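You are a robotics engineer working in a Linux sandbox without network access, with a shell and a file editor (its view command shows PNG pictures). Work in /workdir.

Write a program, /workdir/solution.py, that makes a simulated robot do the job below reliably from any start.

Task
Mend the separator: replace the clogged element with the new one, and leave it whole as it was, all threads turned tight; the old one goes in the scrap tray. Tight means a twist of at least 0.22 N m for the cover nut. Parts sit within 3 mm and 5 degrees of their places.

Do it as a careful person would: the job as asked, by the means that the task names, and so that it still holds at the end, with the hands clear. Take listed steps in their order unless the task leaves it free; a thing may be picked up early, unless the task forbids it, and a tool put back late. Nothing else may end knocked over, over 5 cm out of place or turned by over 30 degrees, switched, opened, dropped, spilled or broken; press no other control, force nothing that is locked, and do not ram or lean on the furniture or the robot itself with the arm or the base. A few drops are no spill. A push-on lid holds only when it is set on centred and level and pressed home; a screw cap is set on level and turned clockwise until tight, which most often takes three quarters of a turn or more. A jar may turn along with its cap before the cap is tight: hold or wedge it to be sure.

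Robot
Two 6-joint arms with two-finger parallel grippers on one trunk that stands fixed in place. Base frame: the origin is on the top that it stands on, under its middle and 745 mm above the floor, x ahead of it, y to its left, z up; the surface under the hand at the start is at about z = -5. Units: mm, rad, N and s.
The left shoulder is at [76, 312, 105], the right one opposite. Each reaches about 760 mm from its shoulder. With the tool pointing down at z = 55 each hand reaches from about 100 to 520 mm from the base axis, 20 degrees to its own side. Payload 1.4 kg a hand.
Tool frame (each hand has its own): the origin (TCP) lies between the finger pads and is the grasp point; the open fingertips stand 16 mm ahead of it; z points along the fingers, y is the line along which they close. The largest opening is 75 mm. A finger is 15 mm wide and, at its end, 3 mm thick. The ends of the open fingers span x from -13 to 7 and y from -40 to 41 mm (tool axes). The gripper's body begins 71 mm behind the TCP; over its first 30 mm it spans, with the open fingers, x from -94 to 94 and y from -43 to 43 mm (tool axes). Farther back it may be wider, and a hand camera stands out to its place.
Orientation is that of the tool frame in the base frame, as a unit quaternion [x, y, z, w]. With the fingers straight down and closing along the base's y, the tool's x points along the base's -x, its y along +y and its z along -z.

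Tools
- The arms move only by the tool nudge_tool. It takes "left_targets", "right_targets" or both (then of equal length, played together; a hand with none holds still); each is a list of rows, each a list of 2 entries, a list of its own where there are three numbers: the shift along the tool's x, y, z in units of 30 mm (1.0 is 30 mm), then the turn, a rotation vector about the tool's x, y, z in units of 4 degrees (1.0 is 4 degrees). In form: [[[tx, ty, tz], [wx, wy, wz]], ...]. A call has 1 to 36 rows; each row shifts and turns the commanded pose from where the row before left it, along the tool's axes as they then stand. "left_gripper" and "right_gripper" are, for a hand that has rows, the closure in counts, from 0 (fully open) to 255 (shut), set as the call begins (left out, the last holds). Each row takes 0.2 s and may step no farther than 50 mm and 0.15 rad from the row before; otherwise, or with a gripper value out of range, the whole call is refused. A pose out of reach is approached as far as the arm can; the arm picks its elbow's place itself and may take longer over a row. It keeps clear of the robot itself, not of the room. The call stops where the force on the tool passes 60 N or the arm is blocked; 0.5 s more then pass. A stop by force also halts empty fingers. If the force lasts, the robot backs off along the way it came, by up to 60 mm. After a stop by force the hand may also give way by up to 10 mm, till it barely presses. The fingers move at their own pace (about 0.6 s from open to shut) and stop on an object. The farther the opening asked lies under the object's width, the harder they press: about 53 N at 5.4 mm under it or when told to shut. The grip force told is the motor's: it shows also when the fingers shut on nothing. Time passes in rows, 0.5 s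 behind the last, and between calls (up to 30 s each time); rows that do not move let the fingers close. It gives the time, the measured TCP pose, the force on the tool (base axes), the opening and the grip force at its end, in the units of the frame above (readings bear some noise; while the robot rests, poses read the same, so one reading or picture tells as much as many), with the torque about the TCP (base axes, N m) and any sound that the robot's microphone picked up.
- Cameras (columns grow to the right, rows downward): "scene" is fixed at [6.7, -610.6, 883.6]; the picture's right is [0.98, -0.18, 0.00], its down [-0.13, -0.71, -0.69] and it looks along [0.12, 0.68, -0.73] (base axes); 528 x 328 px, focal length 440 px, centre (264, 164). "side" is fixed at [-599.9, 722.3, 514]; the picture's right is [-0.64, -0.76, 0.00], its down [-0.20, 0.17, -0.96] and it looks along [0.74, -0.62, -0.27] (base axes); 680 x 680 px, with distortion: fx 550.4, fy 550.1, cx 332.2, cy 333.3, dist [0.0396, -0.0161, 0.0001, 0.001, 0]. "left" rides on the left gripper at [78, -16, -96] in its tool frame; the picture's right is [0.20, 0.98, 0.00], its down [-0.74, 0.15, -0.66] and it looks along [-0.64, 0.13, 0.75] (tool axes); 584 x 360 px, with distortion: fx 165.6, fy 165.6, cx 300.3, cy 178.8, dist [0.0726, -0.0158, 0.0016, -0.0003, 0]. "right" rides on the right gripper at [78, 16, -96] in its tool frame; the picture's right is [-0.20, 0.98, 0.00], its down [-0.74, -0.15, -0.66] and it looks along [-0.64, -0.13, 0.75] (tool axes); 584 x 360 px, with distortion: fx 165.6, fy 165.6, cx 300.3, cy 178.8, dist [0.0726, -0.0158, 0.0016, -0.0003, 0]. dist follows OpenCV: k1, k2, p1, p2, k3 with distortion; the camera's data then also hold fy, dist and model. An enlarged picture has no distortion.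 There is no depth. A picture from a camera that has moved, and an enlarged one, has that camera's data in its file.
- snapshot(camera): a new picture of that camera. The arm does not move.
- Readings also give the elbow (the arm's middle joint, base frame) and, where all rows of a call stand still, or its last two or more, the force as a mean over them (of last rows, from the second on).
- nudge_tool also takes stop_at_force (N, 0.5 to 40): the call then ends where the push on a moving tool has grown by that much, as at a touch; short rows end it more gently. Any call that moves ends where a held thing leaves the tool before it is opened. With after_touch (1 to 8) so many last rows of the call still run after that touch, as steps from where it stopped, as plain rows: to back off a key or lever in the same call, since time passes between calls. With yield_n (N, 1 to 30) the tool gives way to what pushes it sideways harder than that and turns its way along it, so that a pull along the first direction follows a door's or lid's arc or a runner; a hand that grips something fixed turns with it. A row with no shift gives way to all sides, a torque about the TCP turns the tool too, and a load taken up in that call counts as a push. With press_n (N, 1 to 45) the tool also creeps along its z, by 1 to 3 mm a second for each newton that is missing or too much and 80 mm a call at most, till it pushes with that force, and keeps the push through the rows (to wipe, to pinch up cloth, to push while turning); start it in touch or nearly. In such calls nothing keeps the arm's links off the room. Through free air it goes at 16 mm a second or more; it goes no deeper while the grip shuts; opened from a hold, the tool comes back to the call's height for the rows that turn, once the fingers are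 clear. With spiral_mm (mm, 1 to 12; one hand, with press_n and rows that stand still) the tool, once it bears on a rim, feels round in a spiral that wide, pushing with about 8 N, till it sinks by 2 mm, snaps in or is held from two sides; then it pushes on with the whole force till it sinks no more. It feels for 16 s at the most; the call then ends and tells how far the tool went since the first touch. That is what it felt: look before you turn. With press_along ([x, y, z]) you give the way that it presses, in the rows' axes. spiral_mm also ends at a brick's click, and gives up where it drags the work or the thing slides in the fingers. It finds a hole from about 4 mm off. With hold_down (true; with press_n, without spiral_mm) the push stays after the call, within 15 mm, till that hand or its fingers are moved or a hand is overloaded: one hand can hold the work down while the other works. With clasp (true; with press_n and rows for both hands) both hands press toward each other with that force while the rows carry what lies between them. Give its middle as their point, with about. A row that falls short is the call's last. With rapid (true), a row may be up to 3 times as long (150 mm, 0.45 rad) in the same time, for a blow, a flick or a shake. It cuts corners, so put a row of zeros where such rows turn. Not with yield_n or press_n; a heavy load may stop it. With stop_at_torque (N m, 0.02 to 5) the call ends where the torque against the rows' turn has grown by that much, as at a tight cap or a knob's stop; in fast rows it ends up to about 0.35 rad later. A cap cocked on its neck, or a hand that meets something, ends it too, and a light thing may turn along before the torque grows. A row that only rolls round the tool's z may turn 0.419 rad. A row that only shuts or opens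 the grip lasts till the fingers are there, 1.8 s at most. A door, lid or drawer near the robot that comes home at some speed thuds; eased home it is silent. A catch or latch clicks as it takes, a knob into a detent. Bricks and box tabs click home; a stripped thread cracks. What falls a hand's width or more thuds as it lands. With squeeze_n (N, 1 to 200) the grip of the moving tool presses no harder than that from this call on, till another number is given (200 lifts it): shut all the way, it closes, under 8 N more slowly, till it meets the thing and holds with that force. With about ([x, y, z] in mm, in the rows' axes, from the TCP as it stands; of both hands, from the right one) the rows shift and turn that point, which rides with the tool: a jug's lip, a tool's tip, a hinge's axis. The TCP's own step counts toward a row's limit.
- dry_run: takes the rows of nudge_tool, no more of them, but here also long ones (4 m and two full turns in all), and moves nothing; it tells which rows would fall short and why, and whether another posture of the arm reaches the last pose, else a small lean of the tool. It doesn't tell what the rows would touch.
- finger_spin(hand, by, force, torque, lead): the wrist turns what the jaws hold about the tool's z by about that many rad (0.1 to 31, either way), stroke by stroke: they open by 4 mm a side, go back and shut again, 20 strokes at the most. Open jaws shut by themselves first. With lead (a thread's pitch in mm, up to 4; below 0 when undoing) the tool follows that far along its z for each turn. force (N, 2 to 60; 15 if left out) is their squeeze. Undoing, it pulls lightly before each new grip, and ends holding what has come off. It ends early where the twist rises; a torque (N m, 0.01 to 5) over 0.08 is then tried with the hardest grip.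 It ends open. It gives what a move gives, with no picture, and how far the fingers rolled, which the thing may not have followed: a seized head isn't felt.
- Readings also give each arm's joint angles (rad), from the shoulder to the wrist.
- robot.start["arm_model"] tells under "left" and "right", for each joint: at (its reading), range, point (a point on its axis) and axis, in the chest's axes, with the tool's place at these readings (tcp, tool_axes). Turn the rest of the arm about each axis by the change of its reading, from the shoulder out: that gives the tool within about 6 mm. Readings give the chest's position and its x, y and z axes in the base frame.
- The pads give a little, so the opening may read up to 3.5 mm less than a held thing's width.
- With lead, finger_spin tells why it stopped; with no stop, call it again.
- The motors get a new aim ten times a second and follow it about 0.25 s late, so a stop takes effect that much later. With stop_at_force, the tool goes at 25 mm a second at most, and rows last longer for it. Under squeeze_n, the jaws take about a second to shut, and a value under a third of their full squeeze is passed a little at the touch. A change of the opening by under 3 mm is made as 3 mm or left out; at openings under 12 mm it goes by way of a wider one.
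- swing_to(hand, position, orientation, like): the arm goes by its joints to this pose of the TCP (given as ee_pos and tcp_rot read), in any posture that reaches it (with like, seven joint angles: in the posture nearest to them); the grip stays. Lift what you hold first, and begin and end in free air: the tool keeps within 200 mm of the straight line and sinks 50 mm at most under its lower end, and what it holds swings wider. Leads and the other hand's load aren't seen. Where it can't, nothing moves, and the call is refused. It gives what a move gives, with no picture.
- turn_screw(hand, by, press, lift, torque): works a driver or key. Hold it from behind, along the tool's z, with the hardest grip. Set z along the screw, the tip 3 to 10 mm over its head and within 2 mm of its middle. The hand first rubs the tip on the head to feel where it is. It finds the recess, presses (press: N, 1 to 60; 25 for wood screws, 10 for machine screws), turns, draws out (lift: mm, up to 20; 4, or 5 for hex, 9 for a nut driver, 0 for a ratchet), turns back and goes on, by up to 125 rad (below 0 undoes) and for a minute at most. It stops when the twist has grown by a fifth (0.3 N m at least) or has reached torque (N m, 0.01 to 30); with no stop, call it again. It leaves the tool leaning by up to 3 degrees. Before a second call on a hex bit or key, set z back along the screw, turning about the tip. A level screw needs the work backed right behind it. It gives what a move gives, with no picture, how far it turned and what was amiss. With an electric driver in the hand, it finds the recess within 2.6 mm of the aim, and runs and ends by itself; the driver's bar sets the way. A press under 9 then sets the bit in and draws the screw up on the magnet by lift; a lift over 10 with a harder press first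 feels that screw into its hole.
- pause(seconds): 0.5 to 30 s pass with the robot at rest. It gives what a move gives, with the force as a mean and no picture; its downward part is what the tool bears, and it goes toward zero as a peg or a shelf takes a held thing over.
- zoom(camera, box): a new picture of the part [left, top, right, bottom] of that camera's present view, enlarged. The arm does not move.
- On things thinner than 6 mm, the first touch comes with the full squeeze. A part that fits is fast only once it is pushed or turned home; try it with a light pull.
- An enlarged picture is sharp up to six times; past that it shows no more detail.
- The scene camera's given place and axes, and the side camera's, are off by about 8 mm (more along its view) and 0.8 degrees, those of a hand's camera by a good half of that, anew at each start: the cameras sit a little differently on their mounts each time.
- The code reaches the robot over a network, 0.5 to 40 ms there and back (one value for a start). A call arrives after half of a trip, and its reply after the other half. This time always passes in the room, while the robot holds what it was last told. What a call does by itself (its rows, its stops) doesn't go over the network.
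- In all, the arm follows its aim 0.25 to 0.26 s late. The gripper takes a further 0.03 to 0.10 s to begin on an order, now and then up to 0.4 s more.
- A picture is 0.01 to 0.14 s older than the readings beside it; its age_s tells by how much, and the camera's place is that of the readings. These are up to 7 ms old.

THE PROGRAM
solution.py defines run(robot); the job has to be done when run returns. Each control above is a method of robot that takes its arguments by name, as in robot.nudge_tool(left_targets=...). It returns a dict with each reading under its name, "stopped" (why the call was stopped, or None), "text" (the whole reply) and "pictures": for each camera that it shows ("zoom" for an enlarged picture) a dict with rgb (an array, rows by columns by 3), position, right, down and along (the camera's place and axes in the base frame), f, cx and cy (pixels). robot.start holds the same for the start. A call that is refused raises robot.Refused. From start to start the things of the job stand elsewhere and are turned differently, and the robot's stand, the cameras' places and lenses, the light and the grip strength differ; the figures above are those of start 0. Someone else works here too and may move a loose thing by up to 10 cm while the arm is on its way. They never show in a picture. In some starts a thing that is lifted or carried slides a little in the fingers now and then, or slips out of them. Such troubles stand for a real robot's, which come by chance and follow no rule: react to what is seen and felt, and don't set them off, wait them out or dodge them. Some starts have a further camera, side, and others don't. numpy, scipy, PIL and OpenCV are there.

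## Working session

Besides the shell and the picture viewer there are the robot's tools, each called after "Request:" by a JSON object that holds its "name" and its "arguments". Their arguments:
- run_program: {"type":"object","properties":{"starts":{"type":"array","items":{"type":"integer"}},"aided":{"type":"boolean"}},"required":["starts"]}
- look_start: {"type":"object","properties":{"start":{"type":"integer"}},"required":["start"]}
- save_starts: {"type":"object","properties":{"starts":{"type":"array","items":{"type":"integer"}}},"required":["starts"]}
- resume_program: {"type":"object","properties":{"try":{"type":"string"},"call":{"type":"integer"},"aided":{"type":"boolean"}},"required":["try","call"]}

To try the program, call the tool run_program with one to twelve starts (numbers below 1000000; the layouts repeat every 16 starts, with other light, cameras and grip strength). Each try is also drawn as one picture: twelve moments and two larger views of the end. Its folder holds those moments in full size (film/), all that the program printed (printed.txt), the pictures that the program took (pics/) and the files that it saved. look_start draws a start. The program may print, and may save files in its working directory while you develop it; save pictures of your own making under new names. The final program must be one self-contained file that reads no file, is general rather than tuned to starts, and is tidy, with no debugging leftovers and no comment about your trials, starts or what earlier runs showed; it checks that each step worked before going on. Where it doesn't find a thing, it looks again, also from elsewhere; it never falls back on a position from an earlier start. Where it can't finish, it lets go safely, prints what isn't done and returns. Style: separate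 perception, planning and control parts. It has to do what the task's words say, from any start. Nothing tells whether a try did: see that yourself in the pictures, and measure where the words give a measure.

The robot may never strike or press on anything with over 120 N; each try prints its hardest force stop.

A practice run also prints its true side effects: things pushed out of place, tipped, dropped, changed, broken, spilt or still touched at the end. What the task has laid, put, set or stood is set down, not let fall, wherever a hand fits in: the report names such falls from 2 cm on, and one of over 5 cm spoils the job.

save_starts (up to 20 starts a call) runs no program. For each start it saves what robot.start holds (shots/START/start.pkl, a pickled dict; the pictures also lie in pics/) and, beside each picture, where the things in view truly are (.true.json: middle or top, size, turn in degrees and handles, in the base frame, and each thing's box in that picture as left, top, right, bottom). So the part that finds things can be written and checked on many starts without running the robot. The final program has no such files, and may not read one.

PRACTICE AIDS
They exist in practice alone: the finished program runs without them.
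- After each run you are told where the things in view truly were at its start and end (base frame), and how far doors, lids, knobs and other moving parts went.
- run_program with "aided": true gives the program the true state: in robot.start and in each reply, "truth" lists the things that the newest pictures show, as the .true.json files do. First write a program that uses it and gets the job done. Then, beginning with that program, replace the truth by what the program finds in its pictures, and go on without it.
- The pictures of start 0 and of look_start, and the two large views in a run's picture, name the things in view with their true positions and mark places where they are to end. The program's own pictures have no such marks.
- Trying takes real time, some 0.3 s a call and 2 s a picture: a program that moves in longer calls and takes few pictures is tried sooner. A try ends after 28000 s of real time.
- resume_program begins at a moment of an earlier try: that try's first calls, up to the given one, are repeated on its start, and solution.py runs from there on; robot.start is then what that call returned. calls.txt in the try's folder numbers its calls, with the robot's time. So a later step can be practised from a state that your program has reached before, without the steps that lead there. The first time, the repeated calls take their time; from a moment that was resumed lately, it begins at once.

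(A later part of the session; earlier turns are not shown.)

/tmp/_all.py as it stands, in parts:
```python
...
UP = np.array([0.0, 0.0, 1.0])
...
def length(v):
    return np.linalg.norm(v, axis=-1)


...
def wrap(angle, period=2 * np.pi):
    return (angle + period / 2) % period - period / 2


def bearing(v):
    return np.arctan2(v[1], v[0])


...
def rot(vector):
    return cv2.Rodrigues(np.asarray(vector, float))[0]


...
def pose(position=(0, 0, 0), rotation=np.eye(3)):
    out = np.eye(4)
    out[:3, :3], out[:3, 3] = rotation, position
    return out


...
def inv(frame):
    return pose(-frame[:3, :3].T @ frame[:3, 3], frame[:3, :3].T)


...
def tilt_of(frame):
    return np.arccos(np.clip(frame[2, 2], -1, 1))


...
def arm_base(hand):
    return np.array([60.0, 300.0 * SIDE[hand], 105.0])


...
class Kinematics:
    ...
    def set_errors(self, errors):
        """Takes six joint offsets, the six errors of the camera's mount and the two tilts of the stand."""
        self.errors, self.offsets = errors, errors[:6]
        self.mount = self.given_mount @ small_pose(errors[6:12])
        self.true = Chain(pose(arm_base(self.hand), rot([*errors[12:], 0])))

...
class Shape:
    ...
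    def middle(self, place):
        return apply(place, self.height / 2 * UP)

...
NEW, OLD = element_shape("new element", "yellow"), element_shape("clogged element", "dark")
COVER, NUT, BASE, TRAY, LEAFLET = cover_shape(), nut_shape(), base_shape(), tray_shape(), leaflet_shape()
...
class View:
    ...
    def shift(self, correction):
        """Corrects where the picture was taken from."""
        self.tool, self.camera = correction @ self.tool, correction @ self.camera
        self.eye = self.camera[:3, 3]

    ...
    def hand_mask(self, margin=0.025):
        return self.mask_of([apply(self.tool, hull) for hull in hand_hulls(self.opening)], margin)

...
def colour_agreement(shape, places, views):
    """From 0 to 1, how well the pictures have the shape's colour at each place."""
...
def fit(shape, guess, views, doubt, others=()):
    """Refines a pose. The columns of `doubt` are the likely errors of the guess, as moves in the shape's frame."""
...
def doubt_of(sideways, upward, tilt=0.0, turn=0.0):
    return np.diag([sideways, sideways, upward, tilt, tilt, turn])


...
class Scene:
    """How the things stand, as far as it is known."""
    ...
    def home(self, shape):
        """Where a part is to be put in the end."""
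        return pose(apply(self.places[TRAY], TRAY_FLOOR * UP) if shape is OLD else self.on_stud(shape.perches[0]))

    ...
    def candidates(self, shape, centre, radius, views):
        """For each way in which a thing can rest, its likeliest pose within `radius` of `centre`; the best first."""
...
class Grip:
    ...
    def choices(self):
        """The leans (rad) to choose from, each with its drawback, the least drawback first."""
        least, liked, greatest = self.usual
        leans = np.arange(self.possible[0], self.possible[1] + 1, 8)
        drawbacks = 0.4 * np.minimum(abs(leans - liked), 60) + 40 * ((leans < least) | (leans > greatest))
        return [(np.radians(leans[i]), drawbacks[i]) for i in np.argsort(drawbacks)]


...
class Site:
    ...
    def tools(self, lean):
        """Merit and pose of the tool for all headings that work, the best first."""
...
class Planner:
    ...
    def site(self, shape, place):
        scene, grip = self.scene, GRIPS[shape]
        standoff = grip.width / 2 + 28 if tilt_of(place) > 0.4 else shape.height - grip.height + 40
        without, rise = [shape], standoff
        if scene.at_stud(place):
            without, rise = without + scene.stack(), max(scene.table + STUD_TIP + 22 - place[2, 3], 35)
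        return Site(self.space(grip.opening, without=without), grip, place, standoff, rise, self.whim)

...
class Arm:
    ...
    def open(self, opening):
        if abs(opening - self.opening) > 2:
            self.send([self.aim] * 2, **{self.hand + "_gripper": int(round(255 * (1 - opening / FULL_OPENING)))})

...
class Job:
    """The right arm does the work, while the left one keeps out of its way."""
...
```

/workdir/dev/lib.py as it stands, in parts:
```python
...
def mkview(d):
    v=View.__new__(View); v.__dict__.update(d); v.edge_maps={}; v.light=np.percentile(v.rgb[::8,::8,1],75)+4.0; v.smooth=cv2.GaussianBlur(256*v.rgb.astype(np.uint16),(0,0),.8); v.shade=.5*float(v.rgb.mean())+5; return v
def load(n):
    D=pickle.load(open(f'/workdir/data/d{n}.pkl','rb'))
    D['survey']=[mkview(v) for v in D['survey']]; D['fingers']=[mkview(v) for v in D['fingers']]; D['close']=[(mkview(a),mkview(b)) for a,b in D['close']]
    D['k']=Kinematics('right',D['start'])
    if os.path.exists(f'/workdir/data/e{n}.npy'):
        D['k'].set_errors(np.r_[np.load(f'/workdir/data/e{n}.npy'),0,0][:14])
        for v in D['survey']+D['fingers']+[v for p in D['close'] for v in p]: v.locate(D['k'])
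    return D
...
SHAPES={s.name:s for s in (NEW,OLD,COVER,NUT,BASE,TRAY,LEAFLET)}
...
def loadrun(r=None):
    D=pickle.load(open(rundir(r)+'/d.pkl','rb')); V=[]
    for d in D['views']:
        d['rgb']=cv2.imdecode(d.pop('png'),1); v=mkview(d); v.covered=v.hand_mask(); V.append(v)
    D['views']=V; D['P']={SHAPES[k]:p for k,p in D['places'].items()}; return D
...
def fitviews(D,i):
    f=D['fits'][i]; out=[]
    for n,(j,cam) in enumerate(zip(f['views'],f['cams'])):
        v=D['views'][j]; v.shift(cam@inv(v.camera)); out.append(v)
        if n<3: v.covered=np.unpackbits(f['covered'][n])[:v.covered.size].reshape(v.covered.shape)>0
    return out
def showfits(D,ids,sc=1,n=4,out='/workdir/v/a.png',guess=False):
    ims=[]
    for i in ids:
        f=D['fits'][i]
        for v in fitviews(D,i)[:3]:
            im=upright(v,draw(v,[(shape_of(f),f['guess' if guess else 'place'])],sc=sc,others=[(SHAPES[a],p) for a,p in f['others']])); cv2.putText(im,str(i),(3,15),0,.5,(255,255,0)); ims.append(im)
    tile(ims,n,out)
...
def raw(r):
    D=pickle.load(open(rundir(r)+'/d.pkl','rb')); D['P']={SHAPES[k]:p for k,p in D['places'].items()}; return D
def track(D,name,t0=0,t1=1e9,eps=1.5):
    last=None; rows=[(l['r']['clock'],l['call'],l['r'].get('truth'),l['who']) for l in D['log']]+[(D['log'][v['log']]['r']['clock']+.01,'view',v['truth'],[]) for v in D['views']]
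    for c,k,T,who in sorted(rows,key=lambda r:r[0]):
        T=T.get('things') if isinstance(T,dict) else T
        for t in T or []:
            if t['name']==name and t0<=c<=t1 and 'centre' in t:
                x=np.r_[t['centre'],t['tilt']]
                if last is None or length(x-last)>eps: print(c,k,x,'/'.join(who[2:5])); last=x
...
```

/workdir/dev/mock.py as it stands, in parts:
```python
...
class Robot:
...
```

```bash
cd /workdir && cat > dev/st.py <<'E'
from lib import *
import mock
def load_job(path):
    n=int(path.split('start')[1].split('/')[0]); R=mock.Robot(n%16); c=R.job=Job(R); S=pickle.load(open('/workdir/runs/'+path+'.state','rb'))
    for a,s in zip((c.arm,c.idle),S['arms']): a.kinematics.given_mount=s[1]; a.kinematics.set_errors(s[0]); a.__dict__.update(s[2])
    c.scene.places={SHAPES[k]:p for k,p in S['places'].items()}; c.planner.known_table=S['table']; return c
def describe(p,shape):
    m=shape.middle(p); d=m-arm_base('right'); return '%s r%d tilt%d ax%d'%(m.round(),length(d[:2]),np.degrees(tilt_of(p)),np.degrees(wrap(bearing(p[:3,2])-bearing(d))))
E
cat > dev/_t.py <<'E'
from st import *
for path,sh in (('025_start309/c452',COVER),('025_start319/c443',COVER),('025_start311/c650',COVER),('025_start311/c706',COVER),('025_start304/c358',NEW)):
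    c=load_job(path); p=c.scene.places[sh]; print(path,describe(p,sh)); s=c.planner.site(sh,p); g=c.planner.site(sh,c.scene.home(sh))
    print([(int(round(np.degrees(l))),len(s.tools(l)),len(g.tools(l))) for l,_ in sorted(s.grip.choices())])
E
cd dev; python _t.py; cd ..; for s in 309 319 311 304; do grep -c dry_run runs/025_start$s/calls.txt; done; for s in 306 312 305 307 310 314; do echo == $s; grep -E "TROUBLE|TRUE|STOP" runs/025_start$s/note.txt | grep -v -e None -e "torque grew"| cut -c1-130; done
```

```text
025_start309/c452 [ 418. -171.   42.] r380 tilt89 ax167
[(-48, 0, 2), (-40, 0, 0), (-32, 0, 0), (-24, 0, 0), (-16, 0, 0), (-8, 0, 0), (0, 0, 0), (8, 0, 0), (16, 0, 0), (24, 0, 0), (32, 0, 0), (40, 0, 9), (48, 0, 11), (56, 0, 13), (64, 0, 9), (72, 0, 9), (80, 0, 10), (88, 0, 9)]
025_start319/c443 [108. 149.  34.] r451 tilt90 ax-147
[(-48, 0, 1), (-40, 0, 0), (-32, 0, 0), (-24, 0, 0), (-16, 0, 0), (-8, 0, 0), (0, 0, 0), (8, 0, 0), (16, 0, 0), (24, 0, 0), (32, 0, 5), (40, 0, 9), (48, 0, 10), (56, 0, 11), (64, 0, 11), (72, 0, 11), (80, 0, 11), (88, 0, 6)]
025_start311/c650 [ 234. -131.   31.] r242 tilt90 ax-139
[(-48, 0, 1), (-40, 0, 0), (-32, 0, 0), (-24, 0, 0), (-16, 0, 0), (-8, 0, 0), (0, 0, 0), (8, 0, 0), (16, 0, 0), (24, 0, 0), (32, 0, 0), (40, 0, 7), (48, 0, 10), (56, 0, 12), (64, 0, 13), (72, 0, 14), (80, 0, 14), (88, 0, 14)]
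025_start311/c706 [ 238. -147.   30.] r234 tilt105 ax-131
[(-48, 0, 1), (-40, 0, 0), (-32, 0, 0), (-24, 0, 0), (-16, 0, 0), (-8, 0, 0), (0, 0, 0), (8, 0, 0), (16, 0, 0), (24, 0, 0), (32, 0, 0), (40, 0, 7), (48, 0, 10), (56, 0, 12), (64, 0, 13), (72, 0, 14), (80, 0, 14), (88, 0, 14)]
025_start304/c358 [ 22. -98.  29.] r205 tilt89 ax-45
[(-110, 0, 0), (-102, 0, 0), (-94, 0, 0), (-86, 0, 0), (-78, 0, 0), (-70, 0, 0), (-62, 0, 0), (-54, 0, 0), (-46, 0, 0), (-38, 0, 0), (-30, 0, 0), (-22, 0, 0), (-14, 0, 0), (-6, 0, 0), (2, 0, 0), (10, 0, 0), (18, 0, 0), (26, 0, 5), (34, 0, 8), (42, 0, 7), (50, 0, 7), (58, 0, 8), (66, 0, 7), (74, 0, 4), (82, 0, 7), (90, 0, 0), (98, 0, 0), (106, 0, 0)]
38
40
77
70
== 306
TROUBLE PLAN [('new element', False), ('cover nut', True)]
TROUBLE DROP cover nut 0
TROUBLE the cover nut has slipped out call 152 ['work', 'perform', 'perform', 'move', 'unscrew', 'lift', 'regard']
TRUE cover nut [ 236. -196.  198.] [ 900. -255.    6.] tilt 180 412.3
TROUBLE no free way for the arm call 212 ['recover', 'recover', 'locate', 'leads', 'tour', 'travel', 'path']
TROUBLE the cover nut is not to be found call 256 ['_run_code', '<module>', 'run', 'run', 'work', 'recover', 'recover']
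TROUBLE no free way for the arm call 310 ['recover', 'recover', 'locate', 'leads', 'tour', 'travel', 'path']
TRUE filter cover [162. -24.  99.] [162. -22.  50.] tilt 0 1115.9
TRUE clogged element [ 419. -349.   94.] [ 426. -349.   39.] tilt 0 1160.0
TROUBLE DROP new element 0
TROUBLE the new element has slipped out call 496 ['work', 'perform', 'perform', 'move', 'take', 'lift', 'regard']
TRUE new element [ 185. -398.   99.] [ 188. -418.   23.] tilt 90 1197.4
TROUBLE stopped in row 1 (right hand): the held thing left the tool; the commanded pose is now the measured one call 580 ['lift', 
STOP 580 1403.5 stopped in row 1 (right hand): the held thing left the tool; the commanded pose is now the ['send', 'follow', 'gli
TRUE new element [ 515. -218.  106.] [ 493. -208.   35.] tilt 0 1429.4
TROUBLE no free way for the arm call 668 ['recover', 'recover', 'locate', 'leads', 'tour', 'travel', 'path']
TRUE new element [ 236. -196.  153.] [ 236. -195.   78.] tilt 0 1872.8
TRUE filter cover [ 235. -196.  116.] [ 237. -196.   93.] tilt 0 1947.5
TROUBLE no way to move the cover nut call 896 ['run', 'run', 'work', 'perform', 'perform', 'move', 'route']
TROUBLE no free way for the arm call 950 ['recover', 'recover', 'locate', 'leads', 'tour', 'travel', 'path']
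TROUBLE the cover nut is not to be found call 992 ['_run_code', '<module>', 'run', 'run', 'work', 'recover', 'recover']
TROUBLE no free way for the arm call 1045 ['recover', 'recover', 'locate', 'leads', 'tour', 'travel', 'path']
TROUBLE the cover nut is not to be found call 1084 ['_run_code', '<module>', 'run', 'run', 'work', 'recover', 'recover']
TROUBLE no free way for the arm call 1137 ['recover', 'recover', 'locate', 'leads', 'tour', 'travel', 'path']
TROUBLE no way to move the cover nut call 1199 ['run', 'run', 'work', 'perform', 'perform', 'move', 'route']
TROUBLE no way to move the cover nut call 1223 ['run', 'run', 'work', 'perform', 'perform', 'move', 'route']
TROUBLE no way to move the cover nut call 1269 ['run', 'run', 'work', 'perform', 'perform', 'move', 'route']
== 312
TROUBLE PLAN [('new element', False), ('cover nut', False)]
TRUE cover nut [330. -67.  56.] [331. -65.   8.] tilt 0 361.5
TRUE filter cover [211. 177. 106.] [210. 175.  52.] tilt 0 405.0
TRUE clogged element [ 257. -267.  105.] [ 259. -267.   41.] tilt 0 449.7
TROUBLE DROP new element 0
TROUBLE the new element has slipped out call 289 ['work', 'perform', 'perform', 'move', 'take', 'lift', 'regard']
TRUE new element [  46. -147.  101.] [ -36.  -63. -715.] tilt 90 489.3
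TROUBLE no free way for the arm call 348 ['recover', 'recover', 'locate', 'leads', 'tour', 'travel', 'path']
TROUBLE the new element is not to be found call 390 ['_run_code', '<module>', 'run', 'run', 'work', 'recover', 'recover']
TROUBLE no free way for the arm call 445 ['recover', 'recover', 'locate', 'leads', 'tour', 'travel', 'path']
TROUBLE the new element is not to be found call 479 ['_run_code', '<module>', 'run', 'run', 'work', 'recover', 'recover']
TROUBLE no free way for the arm call 534 ['recover', 'recover', 'locate', 'leads', 'tour', 'travel', 'path']
TROUBLE the new element is not to be found call 570 ['_run_code', '<module>', 'run', 'run', 'work', 'recover', 'recover']
TROUBLE no free way for the arm call 621 ['recover', 'recover', 'locate', 'leads', 'tour', 'travel', 'path']
TROUBLE the new element is not to be found call 659 ['_run_code', '<module>', 'run', 'run', 'work', 'recover', 'recover']
TROUBLE no free way for the arm call 713 ['recover', 'recover', 'locate', 'leads', 'tour', 'travel', 'path']
TROUBLE the new element is not where it should be call 784 ['work', 'perform', 'perform', 'move', 'take', 'check', 'sight']
== 305
TRUE cover nut [181.  64. 165.] [181.  62. 173.] tilt 0 391.4
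TROUBLE PLAN [('filter cover', False), ('cover nut', True)]
TROUBLE DROP cover nut 0
TROUBLE the cover nut has slipped out call 147 ['work', 'perform', 'perform', 'move', 'unscrew', 'lift', 'regard']
TRUE cover nut [181.  63. 196.] [155. -34.  11.] tilt 90 417.2
TRUE filter cover [ 403. -239.  102.] [ 401. -241.   48.] tilt 0 625.3
TRUE clogged element [ 210. -174.   96.] [ 216. -171.   37.] tilt 0 673.5
TRUE new element [181.  64. 151.] [181.  65.  76.] tilt 0 734.0
TROUBLE DROP filter cover 0
TROUBLE the filter cover has slipped out call 410 ['work', 'perform', 'perform', 'move', 'take', 'lift', 'regard']
TRUE filter cover [ 400. -241.   92.] [ 376. -185.   48.] tilt 0 775.9
TRUE filter cover [181.  63. 114.] [181.  64.  91.] tilt 0 938.1
== 307
TROUBLE PLAN [('filter cover', False), ('new element', False)]
TRUE cover nut [ 369. -112.   52.] [ 372. -111.    6.] tilt 0 412.4
TRUE filter cover [354.   8. 101.] [354.   7.  50.] tilt 0 456.4
TRUE clogged element [ 205. -124.  102.] [ 208. -117.   39.] tilt 0 499.9
TROUBLE DROP new element 0
TROUBLE the new element has slipped out call 310 ['work', 'perform', 'perform', 'move', 'take', 'lift', 'regard']
TRUE new element [  50. -136.  100.] [  68. -123.   23.] tilt 90 535.1
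TRUE new element [190. 119. 156.] [190. 120.  78.] tilt 0 728.1
TROUBLE DROP filter cover 0
TROUBLE the filter cover has slipped out call 471 ['work', 'perform', 'perform', 'move', 'take', 'lift', 'regard']
TRUE filter cover [354.   8.  98.] [425. -62.  50.] tilt 0 769.5
TRUE filter cover [190. 119. 118.] [190. 119.  93.] tilt 0 987.5
== 310
TROUBLE PLAN [('new element', False), ('filter cover', False)]
TRUE cover nut [ 406. -224.   51.] [ 413. -219.    8.] tilt 0 420.1
TRUE filter cover [168. 217. 106.] [170. 217.  52.] tilt 0 465.3
TRUE clogged element [ 218. -190.  101.] [ 218. -189.   41.] tilt 0 511.0
TROUBLE DROP new element 5
TROUBLE the new element has slipped out call 326 ['work', 'perform', 'perform', 'move', 'take', 'lift', 'regard']
TRUE new element [  64. -140.  102.] [  76. -134.   25.] tilt 90 547.4
TRUE new element [142.  40. 157.] [142.  41.  80.] tilt 0 741.5
TROUBLE DROP filter cover 2
TROUBLE the filter cover has slipped out call 480 ['work', 'perform', 'perform', 'move', 'take', 'lift', 'regard']
TRUE filter cover [170. 218.  99.] [200. 252.  52.] tilt 0 781.7
TRUE filter cover [142.  40. 120.] [143.  40.  95.] tilt 0 946.6
== 314
TROUBLE PLAN [('new element', False), ('filter cover', False)]
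TRUE cover nut [ 407. -161.   53.] [ 413. -158.   10.] tilt 0 417.6
TRUE filter cover [376.  20. 100.] [380.  22.  54.] tilt 0 460.6
TRUE clogged element [ 209. -105.  106.] [213. -99.  43.] tilt 0 505.2
TROUBLE DROP new element 4
TROUBLE the new element has slipped out call 302 ['work', 'perform', 'perform', 'move', 'take', 'lift', 'regard']
TRUE new element [  69. -134.  100.] [  21. -120.   39.] tilt 0 543.5
TRUE filter cover [380.  22.  54.] [362. -61.  54.] tilt 0 662.9
TRUE new element [145. 130. 159.] [145. 131.  82.] tilt 0 735.5
TROUBLE the filter cover is not where it should be call 442 ['work', 'perform', 'perform', 'move', 'take', 'check', 'sight']
TROUBLE DROP filter cover 0
TROUBLE the filter cover has slipped out call 519 ['work', 'perform', 'perform', 'move', 'take', 'lift', 'regard']
TRUE filter cover [363. -61.  97.] [469. -78.  54.] tilt 0 945.8
TRUE filter cover [145. 130. 121.] [146. 130.  97.] tilt 0 1174.3
```

```bash
cd /workdir && ls runs | grep -E "^0(18|19|2[0-5])" | cut -c1-3 | uniq -c; grep -E "slipped|left the tool" runs/0{18,19,20,21,22,23}*/{note,printed}.txt | grep -v STOP | cut -c1-200; cat > dev/_t.py <<'E'
from lib import *
D=raw('021_start115'); track(D,'filter cover',300,1e9,3)
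E
cd dev; python _t.py | tail -32
```

```text
      6 018
      1 019
     10 021
     11 022
     10 023
      1 024
     10 025
runs/021_start112/note.txt:<run_path>.Stopped: stopped in row 1 (right hand): the held thing left the tool; the commanded pose is now the measured one
runs/021_start115/note.txt:<run_path>.Stopped: stopped in row 5 (right hand): the held thing left the tool; the commanded pose is now the measured one
runs/021_start112/printed.txt:trouble stopped in row 1 (right hand): the held thing left the tool; the commanded pose is now the measured one
runs/021_start115/printed.txt:trouble stopped in row 5 (right hand): the held thing left the tool; the commanded pose is now the measured one
runs/022_start111/note.txt:TROUBLE stopped in row 1 (right hand): the held thing left the tool; the commanded pose is now the measured one call 227 ['take', 'lift', 'glide', 'follow', 'send', 'command
runs/022_start111/printed.txt:Setback: stopped in row 1 (right hand): the held thing left the tool; the commanded pose is now the measured one
runs/023_start210/note.txt:TROUBLE stopped in row 13 (right hand): the held thing left the tool; the commanded pose is now the measured one call 525 ['move', 'unscrew', 'swing', 'follow', 'send', 'com
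runs/023_start210/printed.txt:Setback: stopped in row 13 (right hand): the held thing left the tool; the commanded pose is now the measured one
300.1 113 [191. 119.  93.   0.] regrip_nut/unscrew/remove_nut
430.9 185 [191. 120. 100.   0.] glide/lift/take
432.4 187 [191. 120. 106.   0.] glide/lift/take
433.1 188 [190. 119. 116.   0.] glide/lift/take
433.9 189 [190. 118. 124.   0.] glide/lift/take
434.6 190 [190. 118. 139.   0.] glide/lift/take
435.3 191 [190. 117. 146.   1.] glide/lift/take
436.1 192 [191. 117. 158.   1.] glide/lift/take
436.8 193 [192. 117. 170.   1.] glide/lift/take
437.5 194 [191. 116. 180.   1.] glide/lift/take
438.3 195 [191. 116. 193.   1.] glide/lift/take
439.0 196 [191. 117. 203.   1.] glide/lift/take
439.7 197 [191. 116. 215.   1.] glide/lift/take
440.5 198 [191. 116. 226.   1.] glide/lift/take
441.2 199 [190. 116. 238.   1.] glide/lift/take
445.7 201 [186. -12. 484.  37.] sweep/travel/go
451.9 202 [ 220. -340.   83.    3.] sweep/travel/go
452.9 204 [ 220. -339.   75.    3.] glide/lower/put
453.6 205 [ 221. -339.   67.    2.] glide/lower/put
454.4 206 [ 221. -338.   60.    1.] glide/lower/put
455.2 207 [ 221. -338.   54.    0.] glide/lower/put
455.9 208 [ 220. -339.   51.    0.] glide/lower/put
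575.3 326 [ 223. -340.   50.    0.] take/fit_cover/run
576.1 327 [ 224. -342.   57.    1.] glide/lift/take
576.8 328 [ 223. -340.   60.    0.] glide/lift/take
577.6 329 [ 222. -341.   63.    0.] glide/lift/take
578.4 330 [ 223. -340.   71.    0.] glide/lift/take
579.1 331 [ 222. -340.   79.    0.] glide/lift/take
579.9 332 [ 224. -340.   88.    0.] glide/lift/take
582.9 334 [ 264. -357.   36.   90.] sweep/travel/gogrep: runs/020*/note.txt: No such file or directory
grep: runs/020*/printed.txt: No such file or directory
```

```bash
cd /workdir && cat > dev/t46.py <<'E'
from lib import *
# outcomes of recognise: true or false places, with their scores
out=[]
for r in sys.argv[1:]:
    D=raw(r); F=D['fits']; B=D['P'][BASE][:3,3]
    tr=lambda v,n:next((t for t in v['truth'] or [] if t['name']==n),None)
    T0=next(tr(v,'filter cover') for v in D['views'] if tr(v,'filter cover')); TB=np.r_[T0['centre'][:2],T0['foot_top_z'][0]-43]
    sel=[(i,f) for i,f in enumerate(F) if f['doubt'].shape==(6,6) and np.allclose(f['doubt'],doubt_of(1.5,1.5,.01,.01))]
    for k,g in itertools.groupby(sel,key=lambda x:x[1]['guess'].tobytes()):
        g=list(g); f=g[0][1]; sh=SHAPES[f['shape']]; S=np.array([x['score'] for _,x in g])
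        if sh is TRAY: continue
        t=next((tr(D['views'][j],sh.name) for j in range(g[-1][1]['views'][0],-1,-1) if tr(D['views'][j],sh.name)))
        e=length(sh.middle(f['guess'])-B-(t['centre']-TB)); ok=e<12 and abs(np.degrees(tilt_of(f['guess']))-t['tilt'])<15
        if not ok and np.median(S)<.22: continue
        C=[]
        for _,x in g:
            d=dict(D['views'][x['views'][0]]); d['rgb']=cv2.imdecode(d.pop('png'),1); v=mkview(d); v.covered=v.hand_mask(); v.shift(x['cams'][0]@inv(v.camera)); C.append(colour_agreement(sh,x['place'][None],[v])[0])
        out.append((sh.name[:5],ok,S.mean(),'%s %s/%d e%d t%d/%d h%d'%(sh.name[:5],r[-3:],g[0][0],e,np.degrees(tilt_of(f['guess'])),t['tilt'],f['guess'][2,3]-B[2]),S.round(2),np.array(C).round(1)))
for n,g in itertools.groupby(sorted(out,key=lambda x:x[:3]),key=lambda x:x[:2]):
    g=list(g); print(n,len(g))
    for x in (g[:9] if n[1] else g[-12:]): print('   %.2f'%x[2],*x[3:])
E
cd dev; python t46.py $(ls ../runs | grep -E "^02[235]")
```

```text
('clogg', np.False_) 16
   0.22 clogg 311/447 e22 t89/0 h26 [0.25 0.05 0.35] [0.7 0.7 0.7]
   0.22 clogg 306/788 e21 t90/0 h28 [0.3  0.26 0.1 ] [0.7 0.7 0.7]
   0.22 clogg 306/271 e22 t89/0 h25 [0.27 0.06 0.33] [0.7 0.7 0.7]
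   0.22 clogg 210/128 e35 t89/0 h26 [0.05 0.34 0.27] [0.7 0.7 0.8]
   0.23 clogg 104/174 e24 t90/0 h24 [0.3  0.33 0.05] [0.7 0.7 0.5]
   0.24 clogg 210/257 e19 t88/0 h31 [0.14 0.37 0.22] [0.7 0.7 0.7]
   0.25 clogg 221/111 e36 t92/0 h19 [0.29 0.12 0.32] [0.8 0.8 0.8]
   0.25 clogg 209/111 e22 t88/0 h27 [0.05 0.38 0.31] [0.7 0.7 0.7]
   0.26 clogg 311/75 e33 t93/0 h29 [0.35 0.33 0.09] [0.8 0.8 0.7]
   0.26 clogg 314/187 e20 t91/0 h30 [0.33 0.33 0.12] [0.7 0.6 0.6]
   0.27 clogg 319/200 e21 t89/0 h28 [0.36 0.14 0.31] [0.7 0.7 0.7]
   0.29 clogg 111/61 e55 t90/0 h28 [0.18 0.36 0.35] [0.8 1.  0.8]
('clogg', np.True_) 61
   0.61 clogg 312/369 e1 t0/0 h4 [0.67 0.57 0.58] [0.7 0.7 0.7]
   0.64 clogg 111/58 e0 t0/0 h42 [0.62 0.63 0.66] [0.7 0.7 0.8]
   0.72 clogg 104/171 e1 t0/0 h3 [0.72 0.72 0.7 ] [0.8 0.7 0.7]
   0.72 clogg 305/201 e2 t0/0 h3 [0.66 0.76 0.73] [0.7 0.7 0.7]
   0.72 clogg 314/258 e0 t0/0 h3 [0.76 0.73 0.67] [0.7 0.7 0.8]
   0.72 clogg 104/111 e1 t0/0 h3 [0.75 0.71 0.69] [0.8 0.7 0.7]
   0.72 clogg 104/141 e1 t0/0 h3 [0.69 0.73 0.74] [0.7 0.7 0.7]
   0.72 clogg 314/184 e1 t0/0 h4 [0.69 0.76 0.72] [0.8 0.7 0.7]
   0.72 clogg 217/112 e1 t0/0 h4 [0.71 0.76 0.7 ] [0.7 0.7 0.7]
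('cover', np.False_) 73
   0.42 cover 307/155 e7 t180/0 h30 [0.43 0.42 0.42] [0.9 0.9 0.9]
   0.42 cover 310/85 e8 t180/0 h32 [0.44 0.43 0.4 ] [0.9 0.9 0.9]
   0.42 cover 311/234 e7 t180/0 h31 [0.42 0.44 0.41] [0.9 0.9 0.9]
   0.43 cover 311/270 e7 t180/0 h31 [0.48 0.45 0.36] [0.9 0.9 0.9]
   0.43 cover 220/97 e9 t180/0 h32 [0.39 0.44 0.45] [0.9 0.9 0.9]
   0.43 cover 106/130 e7 t180/0 h31 [0.38 0.43 0.49] [0.9 0.9 0.9]
   0.44 cover 309/68 e7 t180/0 h31 [0.41 0.47 0.44] [0.9 0.9 0.9]
   0.44 cover 319/138 e6 t180/0 h29 [0.43 0.45 0.44] [0.9 0.9 0.9]
   0.45 cover 319/210 e8 t180/0 h32 [0.43 0.44 0.47] [0.9 0.9 0.9]
   0.45 cover 311/93 e6 t180/0 h30 [0.49 0.44 0.42] [0.9 0.9 0.9]
   0.45 cover 311/140 e7 t180/0 h31 [0.44 0.43 0.49] [0.9 0.9 0.9]
   0.45 cover 311/384 e8 t180/0 h32 [0.46 0.44 0.45] [0.9 0.9 0.9]
('cover', np.True_) 45
   0.31 cover 104/127 e2 t49/46 h8 [0.35 0.4  0.19] [0.9 0.9 0.9]
   0.33 cover 104/157 e5 t49/46 h4 [0.56 0.13 0.31] [0.9 0.9 0.9]
   0.38 cover 104/97 e2 t49/46 h8 [0.39 0.58 0.16] [0.9 0.9 0.9]
   0.52 cover 111/181 e2 t0/0 h0 [0.58 0.39 0.59] [0.9 0.9 0.9]
   0.54 cover 305/65 e2 t89/90 h21 [0.54 0.53 0.56] [0.9 0.9 0.9]
   0.56 cover 222/115 e1 t0/0 h0 [0.64 0.41 0.63] [0.9 0.9 0.9]
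   0.57 cover 110/111 e1 t0/0 h0 [0.63 0.62 0.46] [0.9 0.9 0.9]
   0.58 cover 307/82 e3 t0/0 h2 [0.58 0.56 0.59] [0.9 0.9 0.9]
   0.58 cover 305/140 e2 t88/90 h20 [0.59 0.63 0.53] [0.9 0.9 0.9]
('filte', np.False_) 28
   0.26 filte 311/213 e360 t90/180 h33 [0.15 0.31 0.32] [1. 1. 1.]
   0.26 filte 111/166 e20 t2/2 h67 [0.28 0.23 0.27] [1. 1. 1.]
   0.28 filte 109/58 e37 t0/0 h7 [0.26 0.2  0.39] [1. 1. 1.]
   0.29 filte 311/307 e441 t89/180 h36 [0.17 0.44 0.24] [1. 1. 1.]
   0.29 filte 210/149 e47 t0/5 h0 [0.36 0.27 0.24] [1. 1. 1.]
   0.30 filte 210/146 e70 t89/5 h35 [0.45 0.15 0.29] [1. 1. 1.]
   0.30 filte 311/299 e374 t87/180 h40 [0.27 0.48 0.15] [1. 1. 1.]
   0.31 filte 109/55 e24 t0/0 h67 [0.24 0.3  0.38] [1. 1. 1.]
   0.31 filte 111/163 e41 t0/2 h6 [0.24 0.28 0.41] [1. 1. 1.]
   0.32 filte 106/109 e43 t0/2 h3 [0.34 0.31 0.29] [1. 1. 1.]
   0.32 filte 311/430 e146 t0/180 h0 [0.37 0.17 0.42] [1. 1. 1.]
   0.47 filte 304/179 e172 t0/0 h0 [0.46 0.41 0.55] [1. 1. 1.]
('filte', np.True_) 37
   0.40 filte 310/72 e2 t0/0 h-1 [0.38 0.41 0.42] [1. 1. 1.]
   0.41 filte 219/80 e2 t0/0 h0 [0.35 0.48 0.4 ] [1. 1. 1.]
   0.42 filte 109/52 e0 t0/0 h43 [0.34 0.4  0.5 ] [1. 1. 1.]
   0.42 filte 109/49 e0 t0/0 h43 [0.36 0.4  0.5 ] [1. 1. 1.]
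   0.43 filte 210/143 e3 t2/5 h50 [0.52 0.39 0.38] [1. 1. 1.]
   0.43 filte 210/140 e4 t2/5 h51 [0.52 0.37 0.4 ] [1. 1. 1.]
   0.44 filte 304/116 e0 t0/0 h0 [0.41 0.44 0.47] [1. 1. 1.]
   0.45 filte 310/118 e4 t0/0 h-3 [0.45 0.44 0.47] [1. 1. 1.]
   0.45 filte 319/117 e2 t90/90 h41 [0.45 0.38 0.53] [1. 1. 1.]
('new e', np.False_) 11
   0.24 new e 312/289 e827 t89/90 h25 [0.06 0.27 0.39] [0.3 0.4 0.3]
   0.31 new e 312/364 e823 t92/90 h22 [0.41 0.31 0.21] [0.5 0.3 0.3]
   0.35 new e 312/174 e770 t89/90 h28 [0.28 0.38 0.38] [0.3 0.3 0.3]
   0.38 new e 312/308 e770 t90/90 h28 [0.49 0.16 0.49] [0.3 0.3 0.3]
   0.38 new e 312/241 e770 t90/90 h28 [0.21 0.43 0.51] [0.3 0.3 0.3]
   0.43 new e 312/107 e770 t91/90 h30 [0.45 0.5  0.35] [0.3 0.3 0.2]
   0.56 new e 312/85 e836 t0/90 h3 [0.62 0.48 0.58] [0.6 0.6 0.4]
   0.59 new e 312/219 e836 t0/90 h3 [0.59 0.63 0.54] [0.4 0.4 0.4]
   0.61 new e 312/286 e836 t0/90 h3 [0.57 0.6  0.66] [0.3 0.3 0.3]
   0.61 new e 312/361 e836 t0/90 h3 [0.53 0.67 0.64] [0.5 0.4 0.3]
   0.62 new e 312/152 e836 t0/90 h4 [0.52 0.69 0.65] [0.5 0.4 0.3]
('new e', np.True_) 14
   0.59 new e 306/260 e2 t89/90 h28 [0.52 0.63 0.62] [1. 1. 1.]
   0.64 new e 304/100 e1 t89/90 h29 [0.59 0.62 0.71] [1. 1. 1.]
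   0.64 new e 307/56 e2 t88/90 h30 [0.6  0.65 0.67] [1. 1. 1.]
   0.65 new e 304/56 e3 t89/90 h32 [0.62 0.64 0.69] [1.  1.  0.9]
   0.66 new e 310/56 e0 t89/90 h28 [0.65 0.62 0.7 ] [1.  1.  0.9]
   0.69 new e 306/232 e1 t0/0 h0 [0.73 0.6  0.73] [0.9 1.  1. ]
   0.70 new e 306/329 e2 t0/0 h0 [0.69 0.73 0.69] [1.  0.7 1. ]
   0.76 new e 109/63 e4 t0/0 h2 [0.75 0.75 0.77] [1.  0.8 1. ]
   0.76 new e 311/111 e0 t0/0 h0 [0.77 0.75 0.74] [0.9 0.9 0.8]
```

```bash
cd /workdir && cat > dev/t47.py <<'E'
from lib import *
flip=pose(82*UP,rot([np.pi,0,0]))
for r,i in (('025_start306',260),('025_start304',100),('025_start304',56),('025_start307',56),('025_start310',56)):
    D=loadrun(r); out=[]
    for P in (np.eye(4),flip):
        S=[]
        for k in range(3):
            f=D['fits'][i+k]; S.append(fit(NEW,f['guess']@P,fitviews(D,i+k),f['doubt'],[(SHAPES[a],p) for a,p in f['others']]))
        out.append((np.round([s.score for s in S],2),np.round([s.colour for s in S],2)))
    print(r,i,*out)
    if r[-3:]=='307': showfits(D,[i,i+1,i+2],1.2,3)
D=loadrun('022_start104')
for i in (97,127,157):
    V=[fitviews(D,i+k)[0] for k in range(3)]; sc=Scene(); sc.places={BASE:D['P'][BASE]}; g=D['fits'][i]['guess']
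    for p in sc.candidates(NUT,NUT.middle(g),25,V): print(i,int(np.degrees(tilt_of(p))),np.round([fit(NUT,p,[v],doubt_of(1.5,1.5,.01,.01)).score for v in V],2),end=' | ')
    print()
E
cd dev; python t47.py
```

```text
025_start306 260 (array([0.52, 0.63, 0.62]), array([0.96, 0.97, 0.97])) (array([0.57, 0.57, 0.64]), array([0.96, 0.97, 0.97]))
025_start304 100 (array([0.59, 0.62, 0.71]), array([0.97, 0.97, 0.97])) (array([0.61, 0.57, 0.71]), array([0.97, 0.97, 0.89]))
025_start304 56 (array([0.62, 0.64, 0.69]), array([0.97, 0.97, 0.92])) (array([0.58, 0.59, 0.69]), array([0.97, 0.97, 0.97]))
025_start307 56 (array([0.6 , 0.65, 0.68]), array([0.97, 0.97, 0.97])) (array([0.54, 0.59, 0.7 ]), array([0.97, 0.97, 0.97]))
025_start310 56 (array([0.65, 0.62, 0.7 ]), array([0.97, 0.97, 0.9 ])) (array([0.62, 0.57, 0.69]), array([0.97, 0.97, 0.97]))
97 47 [0.59 0.52 0.6 ] | 97 88 [0.13 0.22 0.22] | 97 0 [0.16 0.21 0.19] | 97 180 [0.18 0.12 0.15] | 
127 45 [0.52 0.56 0.58] | 127 91 [0.23 0.08 0.17] | 127 180 [0.17 0.24 0.14] | 127 0 [0.2  0.11 0.14] | 
157 46 [0.63 0.52 0.54] | 157 0 [0.18 0.22 0.18] | 157 88 [0.17 0.15 0.2 ] | 157 180 [0.13 0.19 0.12] | 
```

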